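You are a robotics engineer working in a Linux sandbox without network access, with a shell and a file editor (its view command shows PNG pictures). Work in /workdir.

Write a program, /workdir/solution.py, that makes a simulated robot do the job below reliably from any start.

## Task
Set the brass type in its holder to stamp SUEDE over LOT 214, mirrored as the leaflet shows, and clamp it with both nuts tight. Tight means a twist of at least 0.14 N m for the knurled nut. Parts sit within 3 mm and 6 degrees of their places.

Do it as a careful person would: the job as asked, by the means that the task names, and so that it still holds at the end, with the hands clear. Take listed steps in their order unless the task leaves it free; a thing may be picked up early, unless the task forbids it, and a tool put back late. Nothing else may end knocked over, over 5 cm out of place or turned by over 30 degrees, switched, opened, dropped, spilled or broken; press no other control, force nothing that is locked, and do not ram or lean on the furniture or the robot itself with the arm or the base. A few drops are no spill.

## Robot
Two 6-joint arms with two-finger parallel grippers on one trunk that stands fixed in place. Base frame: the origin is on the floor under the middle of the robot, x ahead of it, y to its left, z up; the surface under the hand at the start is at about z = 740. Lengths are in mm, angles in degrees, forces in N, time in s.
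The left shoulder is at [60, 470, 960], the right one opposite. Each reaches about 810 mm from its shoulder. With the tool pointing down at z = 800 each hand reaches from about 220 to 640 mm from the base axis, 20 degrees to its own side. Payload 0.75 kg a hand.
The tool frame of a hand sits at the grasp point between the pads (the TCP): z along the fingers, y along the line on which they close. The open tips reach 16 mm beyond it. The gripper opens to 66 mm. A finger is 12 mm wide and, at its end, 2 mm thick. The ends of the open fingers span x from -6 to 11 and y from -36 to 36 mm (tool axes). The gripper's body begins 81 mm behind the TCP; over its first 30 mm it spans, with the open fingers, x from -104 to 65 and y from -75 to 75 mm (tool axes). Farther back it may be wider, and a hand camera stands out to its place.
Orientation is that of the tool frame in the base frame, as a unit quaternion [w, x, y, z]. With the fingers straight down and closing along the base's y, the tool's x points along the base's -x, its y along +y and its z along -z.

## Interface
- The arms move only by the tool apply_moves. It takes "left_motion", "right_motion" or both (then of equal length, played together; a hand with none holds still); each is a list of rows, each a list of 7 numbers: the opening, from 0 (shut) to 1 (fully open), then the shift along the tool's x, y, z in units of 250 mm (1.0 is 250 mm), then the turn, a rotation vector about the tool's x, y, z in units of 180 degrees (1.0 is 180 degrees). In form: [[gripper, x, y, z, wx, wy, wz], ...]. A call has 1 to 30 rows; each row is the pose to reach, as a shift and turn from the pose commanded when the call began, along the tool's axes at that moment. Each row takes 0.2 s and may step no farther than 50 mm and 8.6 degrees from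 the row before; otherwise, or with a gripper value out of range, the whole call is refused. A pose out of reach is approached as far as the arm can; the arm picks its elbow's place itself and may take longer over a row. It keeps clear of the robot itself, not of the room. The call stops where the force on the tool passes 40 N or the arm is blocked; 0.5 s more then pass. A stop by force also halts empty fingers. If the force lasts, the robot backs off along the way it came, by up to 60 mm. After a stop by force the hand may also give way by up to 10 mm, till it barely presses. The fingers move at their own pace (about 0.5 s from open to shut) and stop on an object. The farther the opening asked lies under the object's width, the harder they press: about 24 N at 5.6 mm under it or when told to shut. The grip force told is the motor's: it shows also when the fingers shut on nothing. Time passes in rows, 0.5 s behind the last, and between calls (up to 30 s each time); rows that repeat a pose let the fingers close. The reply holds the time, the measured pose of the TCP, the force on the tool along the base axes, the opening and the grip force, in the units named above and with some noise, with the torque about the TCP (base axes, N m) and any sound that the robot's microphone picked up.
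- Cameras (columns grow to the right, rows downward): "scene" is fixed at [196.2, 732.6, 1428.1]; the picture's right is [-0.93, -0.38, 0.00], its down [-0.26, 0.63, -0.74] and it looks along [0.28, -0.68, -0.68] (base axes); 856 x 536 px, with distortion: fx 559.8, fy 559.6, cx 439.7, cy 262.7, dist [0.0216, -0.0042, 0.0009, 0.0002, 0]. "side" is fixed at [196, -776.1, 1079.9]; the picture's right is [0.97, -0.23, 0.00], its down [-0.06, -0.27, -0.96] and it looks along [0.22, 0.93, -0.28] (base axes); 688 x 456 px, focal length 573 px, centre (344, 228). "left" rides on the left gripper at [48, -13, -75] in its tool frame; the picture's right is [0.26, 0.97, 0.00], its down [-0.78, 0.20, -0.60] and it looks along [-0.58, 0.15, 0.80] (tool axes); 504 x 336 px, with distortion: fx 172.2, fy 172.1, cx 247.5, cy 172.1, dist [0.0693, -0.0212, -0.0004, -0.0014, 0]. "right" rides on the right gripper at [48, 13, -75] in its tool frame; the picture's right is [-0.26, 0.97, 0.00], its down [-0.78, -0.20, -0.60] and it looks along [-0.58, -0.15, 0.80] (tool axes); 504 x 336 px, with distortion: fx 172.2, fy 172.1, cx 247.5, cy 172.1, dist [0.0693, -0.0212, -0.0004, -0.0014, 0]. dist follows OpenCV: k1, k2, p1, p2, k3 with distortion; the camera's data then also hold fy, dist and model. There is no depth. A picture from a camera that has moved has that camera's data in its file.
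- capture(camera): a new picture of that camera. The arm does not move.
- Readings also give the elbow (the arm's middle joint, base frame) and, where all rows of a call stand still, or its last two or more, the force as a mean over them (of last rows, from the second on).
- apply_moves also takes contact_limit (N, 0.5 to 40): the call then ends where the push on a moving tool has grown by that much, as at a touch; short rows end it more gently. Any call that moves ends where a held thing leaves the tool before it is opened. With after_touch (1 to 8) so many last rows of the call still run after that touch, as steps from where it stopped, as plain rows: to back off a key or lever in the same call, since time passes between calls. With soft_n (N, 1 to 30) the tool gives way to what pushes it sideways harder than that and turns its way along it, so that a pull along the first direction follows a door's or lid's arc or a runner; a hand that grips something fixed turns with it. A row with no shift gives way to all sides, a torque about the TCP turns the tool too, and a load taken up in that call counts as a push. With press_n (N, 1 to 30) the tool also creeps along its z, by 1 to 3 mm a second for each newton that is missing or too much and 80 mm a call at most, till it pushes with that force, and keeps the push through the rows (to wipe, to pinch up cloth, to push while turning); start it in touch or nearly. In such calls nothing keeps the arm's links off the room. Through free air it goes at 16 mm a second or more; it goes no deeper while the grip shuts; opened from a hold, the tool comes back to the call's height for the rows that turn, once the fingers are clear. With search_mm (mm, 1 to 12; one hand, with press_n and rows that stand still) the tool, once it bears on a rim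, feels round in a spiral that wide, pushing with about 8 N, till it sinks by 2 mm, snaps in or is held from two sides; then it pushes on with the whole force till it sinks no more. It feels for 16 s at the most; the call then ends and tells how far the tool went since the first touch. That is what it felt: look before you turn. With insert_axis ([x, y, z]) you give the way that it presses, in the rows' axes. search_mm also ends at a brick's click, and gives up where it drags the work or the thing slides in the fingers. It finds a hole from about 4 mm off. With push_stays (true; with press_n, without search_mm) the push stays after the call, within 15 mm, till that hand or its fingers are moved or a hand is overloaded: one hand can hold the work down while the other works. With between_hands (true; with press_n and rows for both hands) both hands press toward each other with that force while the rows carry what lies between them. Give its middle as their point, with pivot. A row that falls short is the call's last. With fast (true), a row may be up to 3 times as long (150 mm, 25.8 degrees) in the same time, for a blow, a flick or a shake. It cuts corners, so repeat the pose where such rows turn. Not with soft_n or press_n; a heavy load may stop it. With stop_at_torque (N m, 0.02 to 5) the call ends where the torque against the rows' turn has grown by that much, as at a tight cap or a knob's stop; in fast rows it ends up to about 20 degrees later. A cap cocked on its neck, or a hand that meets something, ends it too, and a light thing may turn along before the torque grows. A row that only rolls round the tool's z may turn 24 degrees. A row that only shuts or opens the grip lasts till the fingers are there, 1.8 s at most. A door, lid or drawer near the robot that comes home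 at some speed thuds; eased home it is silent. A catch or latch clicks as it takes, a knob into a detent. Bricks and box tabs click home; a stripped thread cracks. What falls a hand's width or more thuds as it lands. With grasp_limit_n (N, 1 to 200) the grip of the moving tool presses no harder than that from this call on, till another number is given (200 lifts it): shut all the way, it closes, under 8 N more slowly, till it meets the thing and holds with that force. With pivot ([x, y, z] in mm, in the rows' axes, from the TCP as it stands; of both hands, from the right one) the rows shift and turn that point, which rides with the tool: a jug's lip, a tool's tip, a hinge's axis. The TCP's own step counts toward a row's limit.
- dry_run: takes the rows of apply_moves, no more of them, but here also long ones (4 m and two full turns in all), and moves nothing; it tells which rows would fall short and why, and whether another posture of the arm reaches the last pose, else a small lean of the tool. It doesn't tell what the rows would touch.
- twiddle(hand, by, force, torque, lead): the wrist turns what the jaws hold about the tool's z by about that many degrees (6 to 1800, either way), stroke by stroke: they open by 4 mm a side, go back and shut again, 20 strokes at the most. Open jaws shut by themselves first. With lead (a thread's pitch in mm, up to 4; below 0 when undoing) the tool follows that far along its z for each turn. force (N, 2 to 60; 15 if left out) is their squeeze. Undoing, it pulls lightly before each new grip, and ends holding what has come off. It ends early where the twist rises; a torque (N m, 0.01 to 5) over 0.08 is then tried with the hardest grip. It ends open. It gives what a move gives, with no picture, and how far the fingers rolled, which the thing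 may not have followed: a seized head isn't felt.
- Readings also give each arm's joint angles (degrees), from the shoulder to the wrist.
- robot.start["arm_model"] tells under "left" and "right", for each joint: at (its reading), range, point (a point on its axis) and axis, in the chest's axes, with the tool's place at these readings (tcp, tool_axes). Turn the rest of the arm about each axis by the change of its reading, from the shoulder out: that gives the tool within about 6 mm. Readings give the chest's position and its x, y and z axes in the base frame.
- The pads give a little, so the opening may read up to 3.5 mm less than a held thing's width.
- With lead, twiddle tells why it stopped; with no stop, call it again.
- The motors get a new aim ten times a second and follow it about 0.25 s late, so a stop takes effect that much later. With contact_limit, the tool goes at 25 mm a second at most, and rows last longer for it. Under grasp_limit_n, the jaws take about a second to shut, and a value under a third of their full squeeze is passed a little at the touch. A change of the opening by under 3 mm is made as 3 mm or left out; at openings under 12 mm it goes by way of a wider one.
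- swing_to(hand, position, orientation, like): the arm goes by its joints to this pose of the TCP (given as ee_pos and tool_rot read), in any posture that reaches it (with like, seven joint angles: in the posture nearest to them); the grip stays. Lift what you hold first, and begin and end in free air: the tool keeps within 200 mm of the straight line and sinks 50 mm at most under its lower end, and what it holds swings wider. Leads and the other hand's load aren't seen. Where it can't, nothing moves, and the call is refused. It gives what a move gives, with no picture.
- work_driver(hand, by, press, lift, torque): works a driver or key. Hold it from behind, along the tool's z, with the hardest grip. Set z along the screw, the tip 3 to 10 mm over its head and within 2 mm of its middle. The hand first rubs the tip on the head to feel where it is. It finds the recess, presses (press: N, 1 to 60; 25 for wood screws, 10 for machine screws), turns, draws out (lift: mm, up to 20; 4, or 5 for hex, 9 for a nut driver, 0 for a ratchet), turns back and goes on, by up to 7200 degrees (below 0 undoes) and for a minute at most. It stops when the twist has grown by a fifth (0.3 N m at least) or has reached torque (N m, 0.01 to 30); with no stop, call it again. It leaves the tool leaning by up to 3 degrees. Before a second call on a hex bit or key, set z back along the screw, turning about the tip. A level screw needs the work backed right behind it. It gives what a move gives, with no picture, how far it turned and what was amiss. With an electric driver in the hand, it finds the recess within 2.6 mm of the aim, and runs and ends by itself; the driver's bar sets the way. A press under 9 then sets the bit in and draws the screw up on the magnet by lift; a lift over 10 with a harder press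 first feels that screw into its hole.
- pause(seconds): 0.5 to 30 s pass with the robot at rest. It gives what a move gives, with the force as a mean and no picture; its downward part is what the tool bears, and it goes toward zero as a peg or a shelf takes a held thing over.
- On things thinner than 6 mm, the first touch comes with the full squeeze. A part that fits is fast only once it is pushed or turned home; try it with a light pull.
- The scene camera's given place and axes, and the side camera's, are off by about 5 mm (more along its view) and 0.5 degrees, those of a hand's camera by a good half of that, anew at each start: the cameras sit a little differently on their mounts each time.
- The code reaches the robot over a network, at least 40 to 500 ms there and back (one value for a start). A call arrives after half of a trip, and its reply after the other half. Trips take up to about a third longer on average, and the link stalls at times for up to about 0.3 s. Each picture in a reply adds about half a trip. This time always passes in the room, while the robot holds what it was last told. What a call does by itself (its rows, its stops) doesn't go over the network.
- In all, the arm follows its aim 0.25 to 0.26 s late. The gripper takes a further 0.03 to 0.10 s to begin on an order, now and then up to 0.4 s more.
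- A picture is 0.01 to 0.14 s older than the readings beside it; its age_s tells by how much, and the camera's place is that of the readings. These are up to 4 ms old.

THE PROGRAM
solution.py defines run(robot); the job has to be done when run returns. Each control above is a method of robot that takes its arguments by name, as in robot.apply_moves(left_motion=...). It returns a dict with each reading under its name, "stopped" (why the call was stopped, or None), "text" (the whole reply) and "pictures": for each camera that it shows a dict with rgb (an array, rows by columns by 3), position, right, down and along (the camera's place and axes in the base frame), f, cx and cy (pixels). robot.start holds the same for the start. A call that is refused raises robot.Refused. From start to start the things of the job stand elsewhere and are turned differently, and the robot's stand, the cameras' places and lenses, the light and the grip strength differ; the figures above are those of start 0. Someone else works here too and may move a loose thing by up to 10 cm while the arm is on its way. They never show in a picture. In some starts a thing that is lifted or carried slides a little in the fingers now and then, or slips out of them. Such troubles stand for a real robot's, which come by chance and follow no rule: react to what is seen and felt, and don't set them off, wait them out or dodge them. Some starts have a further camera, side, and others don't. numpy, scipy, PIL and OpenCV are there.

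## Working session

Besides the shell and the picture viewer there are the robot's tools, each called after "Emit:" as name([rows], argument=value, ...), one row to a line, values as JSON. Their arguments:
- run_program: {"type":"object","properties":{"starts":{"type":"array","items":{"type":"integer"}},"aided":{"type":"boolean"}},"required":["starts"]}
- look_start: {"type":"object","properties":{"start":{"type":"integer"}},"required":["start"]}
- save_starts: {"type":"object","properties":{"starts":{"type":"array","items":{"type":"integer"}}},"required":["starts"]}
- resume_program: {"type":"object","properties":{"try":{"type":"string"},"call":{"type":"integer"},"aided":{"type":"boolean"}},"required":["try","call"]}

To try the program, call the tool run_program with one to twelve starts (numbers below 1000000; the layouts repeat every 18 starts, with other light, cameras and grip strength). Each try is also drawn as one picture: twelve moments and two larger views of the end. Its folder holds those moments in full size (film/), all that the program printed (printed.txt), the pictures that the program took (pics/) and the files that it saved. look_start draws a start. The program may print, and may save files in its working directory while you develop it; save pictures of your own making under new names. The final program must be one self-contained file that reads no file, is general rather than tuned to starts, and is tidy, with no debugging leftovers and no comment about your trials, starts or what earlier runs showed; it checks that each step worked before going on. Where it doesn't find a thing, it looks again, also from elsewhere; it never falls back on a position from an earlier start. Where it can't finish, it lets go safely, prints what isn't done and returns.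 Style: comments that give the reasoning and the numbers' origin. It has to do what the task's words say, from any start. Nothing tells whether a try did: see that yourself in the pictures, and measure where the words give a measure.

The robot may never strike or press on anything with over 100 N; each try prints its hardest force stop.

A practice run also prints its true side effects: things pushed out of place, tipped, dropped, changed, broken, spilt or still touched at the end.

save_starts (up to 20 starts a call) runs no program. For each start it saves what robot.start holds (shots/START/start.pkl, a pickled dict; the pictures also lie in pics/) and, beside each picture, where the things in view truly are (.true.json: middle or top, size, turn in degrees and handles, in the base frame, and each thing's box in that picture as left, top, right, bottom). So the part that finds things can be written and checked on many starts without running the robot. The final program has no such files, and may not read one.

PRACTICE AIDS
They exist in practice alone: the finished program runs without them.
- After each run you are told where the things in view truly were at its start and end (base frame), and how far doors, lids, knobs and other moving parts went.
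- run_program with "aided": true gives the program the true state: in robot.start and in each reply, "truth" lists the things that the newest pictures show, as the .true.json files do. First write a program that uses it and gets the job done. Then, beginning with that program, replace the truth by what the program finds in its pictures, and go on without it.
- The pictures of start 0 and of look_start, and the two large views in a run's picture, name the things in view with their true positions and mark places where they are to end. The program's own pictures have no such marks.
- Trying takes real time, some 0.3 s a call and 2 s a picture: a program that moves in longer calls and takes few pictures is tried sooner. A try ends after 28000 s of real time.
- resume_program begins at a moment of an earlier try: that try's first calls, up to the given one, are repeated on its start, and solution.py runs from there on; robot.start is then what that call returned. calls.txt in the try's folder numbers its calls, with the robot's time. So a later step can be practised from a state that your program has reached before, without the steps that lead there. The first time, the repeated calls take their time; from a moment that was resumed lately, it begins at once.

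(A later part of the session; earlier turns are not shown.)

View /workdir/tmp.png

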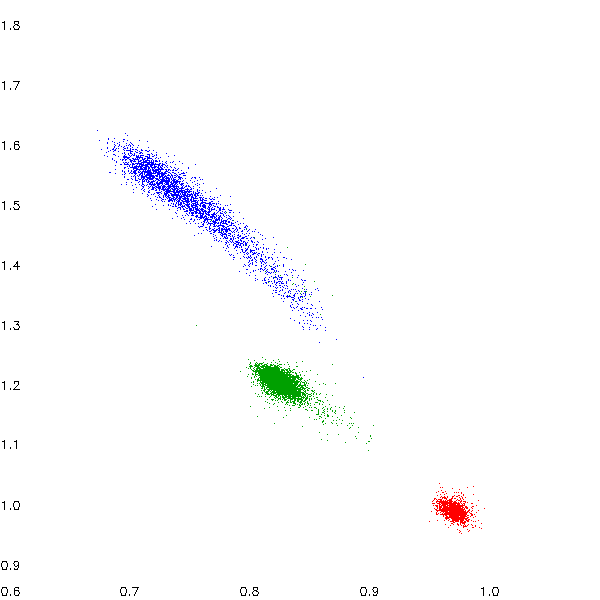

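```bash
cd /workdir && wc -l src/*.py
```

```text
    93 src/10_util.py
   201 src/20_camera.py
    43 src/25_hand.py
   342 src/30_arm.py
   191 src/40_shapes.py
    56 src/45_fit.py
   230 src/50_find.py
   107 src/55_layout.py
   400 src/60_bench.py
   199 src/65_plan.py
   233 src/70_handle.py
   458 src/80_job.py
    79 src/dev.py
  2632 total
```

```bash
cd /workdir && cat src/10_util.py src/20_camera.py src/25_hand.py
```

```text
import contextlib
import copy
import functools
import itertools
from typing import NamedTuple

import cv2
import numpy as np
from scipy import ndimage
from scipy.spatial import ConvexHull
from scipy.spatial.transform import Rotation

rad, deg, norm = np.radians, np.degrees, np.linalg.norm
X, Y, Z = np.eye(3)
DOWN = np.diag([-1.0, 1.0, -1.0])   # fingers down, closing along y
MAT_Z = 740.0                       # the mat's top defines the height of all that is measured


class Trouble(Exception):
    """A step did not work out; the caller looks again and tries another way."""


class Lost(Trouble):
    """A thing is not where it was thought to be."""

    def __init__(self, thing, why="is not where it was expected"):
        super().__init__(f"the {thing.name} {why}")
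        self.thing = thing


# ---------------------------------------------------------------- poses (4 x 4 matrices, mm)

def turn(vector):
    return cv2.Rodrigues(np.asarray(vector, float))[0]


def turn_of(R):
    return Rotation.from_matrix(R).as_rotvec()


def about(axis, degrees):
    return turn(np.asarray(axis, float) * rad(degrees))


def pose(p=(0, 0, 0), R=None):
    T = np.eye(4)
    T[:3, 3] = p
    if R is not None:
        T[:3, :3] = R
    return T


def inv(T):
    return pose(-T[:3, :3].T @ T[:3, 3], T[:3, :3].T)


def apply(T, points):
    return np.asarray(points, float) @ T[:3, :3].T + T[:3, 3]


def shifted(T, by):
    return pose(T[:3, 3] + by, T[:3, :3])


def between(A, B, share):
    R = turn(turn_of(B[:3, :3] @ A[:3, :3].T) * share) @ A[:3, :3]
    return pose(A[:3, 3] + share * (B[:3, 3] - A[:3, 3]), R)


def angle(A, B):
    """Degrees between the orientations of two poses."""
    return deg(np.arccos(np.clip((np.sum(A[:3, :3] * B[:3, :3]) - 1) / 2, -1, 1)))


def tilt(T):
    return deg(np.arccos(np.clip(T[2, 2], -1, 1)))


def yaw(T):
    return deg(np.arctan2(T[1, 0] - T[0, 1], T[0, 0] + T[1, 1]))


def unit(v):
    return v / np.maximum(norm(v, axis=-1, keepdims=True), 1e-9)


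def wrap(value, period):
    return (value + period / 2) % period - period / 2


def nearest_rotation(M):
    u, _, v = np.linalg.svd(M)
    return u @ v


# ---------------------------------------------------------------- pictures

MAT_COLOUR = np.array([0.82, 1.0, 1.23])    # the blue mat's r : g : b under neutral light


def white_balance(rgb):
    """Gains that give the mat, the one large blue thing in view, its neutral colour."""
    c = cv2.GaussianBlur(rgb, (0, 0), 1.5).reshape(-1, 3) + 1.0
    c = c[(c[:, 2] > 1.08 * c[:, 0]) & (c[:, 2] > 1.03 * c[:, 1]) & (c[:, 2] > 50)]
    if len(c) < 500:
        return np.ones(3)
    blueness = c[:, 2] / c[:, 0]
    c = c[blueness > np.percentile(blueness, 40)]
    return MAT_COLOUR / np.median(c / c[:, 1:2], axis=0)


def is_mat(rgb):
    r, g, b = cv2.split(cv2.GaussianBlur(rgb, (0, 0), 1.5) + 4)
    return (b > 1.22 * r) & (b > 1.09 * g) & (g > 1.08 * r) & (b > 35) & (b < 1.55 * g)


def ramp(value, none, full):
    return np.clip((value - none) / (full - none), 0, 1)


def colour_classes(rgb):
    """How much each pixel looks like each material (0 to 1); brightness counts from the mat's."""
    mat = is_mat(rgb)
    r, g, b = cv2.split(cv2.GaussianBlur(rgb, (0, 0), 0.6) + 6)
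    light = r + g + b
    light /= np.median(light[mat]) if mat.sum() > 500 else 330
    yellow, tint = (g - b) / g, np.ptp([r, g, b], axis=0) / g
    gold = ramp(yellow, 0.3, 0.42) * ramp(r / g, 0.85, 0.95) * ramp(r / g, 1.7, 1.5)
    black = np.maximum(ramp(light, 0.85, 0.6) * ramp(tint, 0.4, 0.25), ramp(light, 0.36, 0.24))
    classes = dict(
        mat=mat, gold=gold, red=ramp(r / g, 1.5, 1.9), blue=ramp(b / g, 1.33, 1.45),
        brass=np.maximum(gold, ramp(light, 0.9, 0.7) * ramp(b / r, 1.15, 1.0)),
        steel=np.maximum(black * ramp(yellow, 0.2, 0.1),
                         ramp(light, 1.45, 1.15) * ramp(tint, 0.28, 0.16)),     # black, or gleaming
        grey=ramp(light, 0.8, 1.1) * ramp(tint, 0.28, 0.16),
        wood=ramp(light, 0.9, 1.2) * ramp(yellow, 0.08, 0.14) * ramp(r / g, 1.03, 1.08))
    return {name: (255 * share).astype(np.uint8) for name, share in classes.items()}


def sample(image, uv):
    """The image's values at pixel positions of any shape (..., 2)."""
    flat = uv.reshape(-1, 2).astype(np.float32)
    grid = np.resize(flat, (len(flat) // 1024 + 1, 1024, 2))    # remap limits the side lengths
    out = cv2.remap(image, grid, None, cv2.INTER_LINEAR, borderMode=cv2.BORDER_REPLICATE)
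    return out.reshape(-1, *image.shape[2:])[:len(flat)].reshape(uv.shape[:-1] + image.shape[2:])


class View:
    """A colour-balanced picture with the pose T of its camera."""

    def __init__(self, picture, gains):
        self.rgb = (picture["rgb"] * gains).astype(np.float32)
        self.tone = np.sqrt(self.rgb)                               # evens out dark and bright edges
        self.classes = colour_classes(self.rgb)
        axes = np.array([picture["right"], picture["down"], picture["along"]], float).T
        self.T = pose(picture["position"], nearest_rotation(axes))
        self.f = np.array([picture["f"], picture.get("fy", picture["f"])], float)
        self.c = np.array([picture["cx"], picture["cy"]]) - 0.5     # to array indices
        self.dist = np.array(picture.get("dist", np.zeros(5)), float)
        self.clear = np.ones(self.rgb.shape[:2], np.float32)        # 0 where the fingers are

    @property
    def eye(self):
        return self.T[:3, 3]

    def pixels(self, points):
        c = (np.asarray(points, float) - self.eye) @ self.T[:3, :3]
        z = np.maximum(c[..., 2], 1e-3)
        x, y = np.clip(c[..., 0] / z, -20, 20), np.clip(c[..., 1] / z, -20, 20)
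        r2 = np.minimum(x * x + y * y, 3.4)     # the lens model folds back beyond the corners
        k1, k2, p1, p2, k3 = self.dist
        g = 1 + r2 * (k1 + r2 * (k2 + r2 * k3))
        u = x * g + 2 * p1 * x * y + p2 * (r2 + 2 * x * x)
        v = y * g + 2 * p2 * x * y + p1 * (r2 + 2 * y * y)
        return np.stack([u, v], -1) * self.f + self.c

    def rays(self, uv):
        """Directions of sight in the camera's own axes."""
        K = np.array([[self.f[0], 0, self.c[0]], [0, self.f[1], self.c[1]], [0, 0, 1]])
        xy = cv2.undistortPointsIter(np.asarray(uv, float).reshape(-1, 1, 2), K, self.dist,
                                     None, None, (cv2.TERM_CRITERIA_COUNT, 20, 0))
        return np.c_[xy[:, 0], np.ones(len(xy))]

    def sees(self, uv):
        height, width = self.clear.shape
        inside = (uv > 2).all(-1) & (uv[..., 0] < width - 3) & (uv[..., 1] < height - 3)
        return inside & (sample(self.clear, uv) > 0.99)

    def without(self, solids):
        """The same view, less what the convex solids (each given by its corners) cover."""
        hidden = np.zeros(self.clear.shape, np.uint8)
        for corners in solids:
            corners = corners[(corners - self.eye) @ self.T[:3, 2] > 4]
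            if len(corners) > 2:
                cv2.fillConvexPoly(hidden, cv2.convexHull(self.pixels(corners).astype(np.int32)), 1)
        view = copy.copy(self)
        view.clear = self.clear * (1 - cv2.dilate(hidden, np.ones((3, 3))))
        return view


def grid_ridges(view):
    """Sub-pixel points on the mat's light lines: position, normal and strength."""
    grey = np.log(view.rgb @ np.float32([0.4, 0.4, 0.2]) + 8)
    x, sigma = np.arange(-5.0, 6), 1.15
    bell = np.exp(-x * x / 2 / sigma ** 2)
    bell /= bell.sum()
    second = (x * x / sigma ** 4 - 1 / sigma ** 2) * bell
    kernels = bell, x / sigma ** 2 * bell, second - second.sum() * bell
    gx, gy, gxx, gyy, gxy = (cv2.sepFilter2D(grey, -1, kernels[i], kernels[j])
                             for i, j in ((1, 0), (0, 1), (2, 0), (0, 2), (1, 1)))
    mean, spread = (gxx + gyy) / 2, np.hypot((gxx - gyy) / 2, gxy)
    strength = np.maximum(spread - mean, 1e-6)
    keep = ndimage.minimum_filter(is_mat(view.rgb) & (view.clear > 0), 5, mode="constant")
    a = 0.5 * np.arctan2(cv2.GaussianBlur(-2 * gxy * strength * keep, (0, 0), 1.2),
                         cv2.GaussianBlur((gyy - gxx) * strength * keep, (0, 0), 1.2))
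    normal = np.stack([np.cos(a), np.sin(a)], -1)
    offset = normal * ((gx * normal[..., 0] + gy * normal[..., 1]) / strength)[..., None]
    keep &= (strength > 0.012) & (abs(offset) < 0.6).all(-1) & (abs(mean + spread) < 0.4 * strength)
    return np.argwhere(keep)[:, ::-1] + offset[keep], normal[keep], strength[keep]


def locate_on_grid(view, rough):
    """The camera's true pose from the mat's 10 mm grid, or None.

    Every fifth line is bolder, so x and y are known modulo 50 mm. With `rough`, view.T may be
    off by several degrees and 15 mm; else by about a degree and 3 mm.
    """
    uv, normal, strength = grid_ridges(view)
    if len(uv) < 400:
        return None
    R, height = view.T[:3, :3], view.eye[2] - MAT_Z
    ray = view.rays(uv)
    keep = (unit(ray) @ R[2] < -0.45) & (norm(ray[:, :2], axis=1) < 1.5)
    if keep.sum() < 400:
        return None
    uv, normal, strength, ray = uv[keep], normal[keep], strength[keep], ray[keep]
    across = view.rays(uv + normal)
    plane = unit(np.cross(ray, view.rays(uv + normal[:, ::-1] * [-1, 1])))

    # Each line lies along x or y, which gives a first orientation and tells the two apart.
    for _ in range(25 if rough else 1):
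        n = plane @ R.T
        along = (abs(n[:, 1]) < abs(n[:, 0])).astype(int)
        skew = n[np.arange(len(n)), along]
        if rough:
            J, w = np.cross(n, np.eye(3)[along]), strength ** 2 / (1 + (skew / 0.2) ** 2) ** 2
            R = turn(-np.linalg.solve((J.T * w) @ J + 1e-9 * np.eye(3), J.T @ (w * skew))) @ R
    axis, rows, straight = 1 - along, np.arange(len(uv)), abs(skew) < 0.25

    # Height and phase are the strongest 10 mm period in the patch that shows both families best.
    d = ray @ R.T
    slope, ground = d[rows, axis] / -d[:, 2], d[:, :2] / -d[:, 2:] * height
    w = straight * strength * unit(d)[:, 2] ** 2
    seeds = ground[::25]
    support = [np.exp(-((seeds[:, None] - ground[axis == a]) ** 2).sum(2) / 2450) @ w[axis == a]
               for a in (0, 1)]
    distance = norm(ground - seeds[np.argmax(np.minimum(*support))], axis=1)
    w = w * np.exp(-distance ** 2 / 3200)
    heights = height + np.linspace(-1, 1, 101) * (25 if rough else 5)
    waves = np.array([np.exp(0.2j * np.pi * np.outer(heights, slope[axis == a])) @ w[axis == a]
                      for a in (0, 1)])
    best = np.argmax(abs(waves).sum(0))
    eye = np.r_[-np.angle(waves[:, best]) * 5 / np.pi, heights[best]]

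    # Gauss-Newton on the distances to the nearest lines, growing outward from that patch.
    for radius, scale in ((40, 2), (40, 1.5), (50, 1), (65, 1), (80, 0.8), (100, 0.8), (130, 0.7),
                          (170, 0.6), (250, 0.5), (400, 0.5), (400, 0.4), (400, 0.4)):
        d, d_across = ray @ R.T, across @ R.T
        slope = d[rows, axis] / -d[:, 2]
        mm_per_px = abs(eye[2] * (d_across[rows, axis] / -d_across[:, 2] - slope)) + 1e-6
        place = eye[axis] + eye[2] * slope
        line = np.round(place / 10)
        miss = (place - 10 * line) / mm_per_px
        gradient = (np.eye(3)[axis] + slope[:, None] * Z) * eye[2] / -d[:, 2:]
        J = np.c_[axis == 0, axis == 1, slope, np.cross(d, gradient)] / mm_per_px[:, None]
        usable = straight & (mm_per_px < 2)
        w = usable * (distance < radius) * np.minimum(strength / np.median(strength), 2)
        w = w / (1 + (miss / scale) ** 2) ** 2
        H = (J.T * w) @ J + np.diag([1e-3] * 3 + [1e3] * 3)
        step = -np.linalg.solve(H, J.T @ (w * miss))
        eye, R = eye + step[:3], turn(step[3:]) @ R
    fits = usable & (abs(miss) < 0.5)
    if (fits.sum() < 400 or strength[fits].sum() < 0.8 * strength[usable].sum()
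            or 0.3 * np.sqrt(np.diag(np.linalg.inv(H))[:3]).max() > 0.3):
        return None
    if not rough:
        return pose(np.r_[view.eye[:2] + wrap(eye[:2] - view.eye[:2], 10), MAT_Z + eye[2]], R)
    for a in (0, 1):
        groups = [strength[fits & (axis == a) & (line % 5 == k)] for k in range(5)]
        bold = np.array([g.mean() if len(g) > 10 else 0 for g in groups])
        if bold.min() == 0 or bold.max() < 1.15 * np.sort(bold)[-2]:
            return None
        eye[a] -= 10 * np.argmax(bold)
    return pose(eye + MAT_Z * Z, R)


# ---------------------------------------------------------------- the hand's shape

TIP = 16.0          # the fingertips lie this far beyond the TCP
PAD_X = 3.3         # and the middle of their 11.5 mm width this far along the tool's x


def finger_points(gap, heights, across=4):
    """Points on both fingers (side, height over the tip, ...), as measured by touch and camera.

    A finger is a wedge that grows wider and thicker from its tip; its inner face leans outward.
    """
    d = np.asarray(heights, float)[:, None, None]
    x = PAD_X - 0.04 * d + np.linspace(-1, 1, across)[:, None] * (5.75 + 0.29 * d)
    y = gap / 2 + np.concatenate([0.075 * d, np.minimum(2 + 0.42 * d, 31)], -1)
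    points = np.stack(np.broadcast_arrays(x, y, TIP - d), -1).reshape(len(d), -1, 3)
    return np.array([points, points * [1, -1, 1]])


def finger_solids(tool, gap):
    slices = apply(tool, finger_points(gap, np.r_[-0.7, 4:82:4], 6))
    return [np.vstack(pair) for finger in slices for pair in zip(finger, finger[1:])]


def box_points(x0, x1, y0, y1, z0, z1, spacing=14):
    """Points on a box's lower face and up its corners."""
    x, y, z = (np.linspace(a, b, int((b - a) / spacing) + 2) for a, b in ((x0, x1), (y0, y1), (z0, z1)))
    return np.array([p for p in itertools.product(x, y, z)
                     if p[2] == z1 or (p[0] in (x0, x1) and p[1] in (y0, y1))])


# Rail, motor, camera and wrist, as the other hand's camera shows them.
PALM = np.vstack([box_points(-40, 28, -80, 80, -112, -67), box_points(-106, -38, -28, 28, -135, -81),
                  box_points(26, 65, -28, 28, -95, -60), box_points(-40, 40, -40, 40, -230, -112, 40)])
PALM_CORNERS = PALM[ConvexHull(PALM).vertices]


def hand_points(gap):
    """Points on the hand, and how much more room than the fingertips each should be given."""
    fingers = finger_points(gap, [0, 2, 4, 6, 8, 10, 12, 15, 18, 22, 27, 33, 40, 48, 58, 70]).reshape(-1, 3)
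    points = np.vstack([fingers, PALM])
    return points, np.clip((-10 - points[:, 2]) / 10, 0, 6)
```

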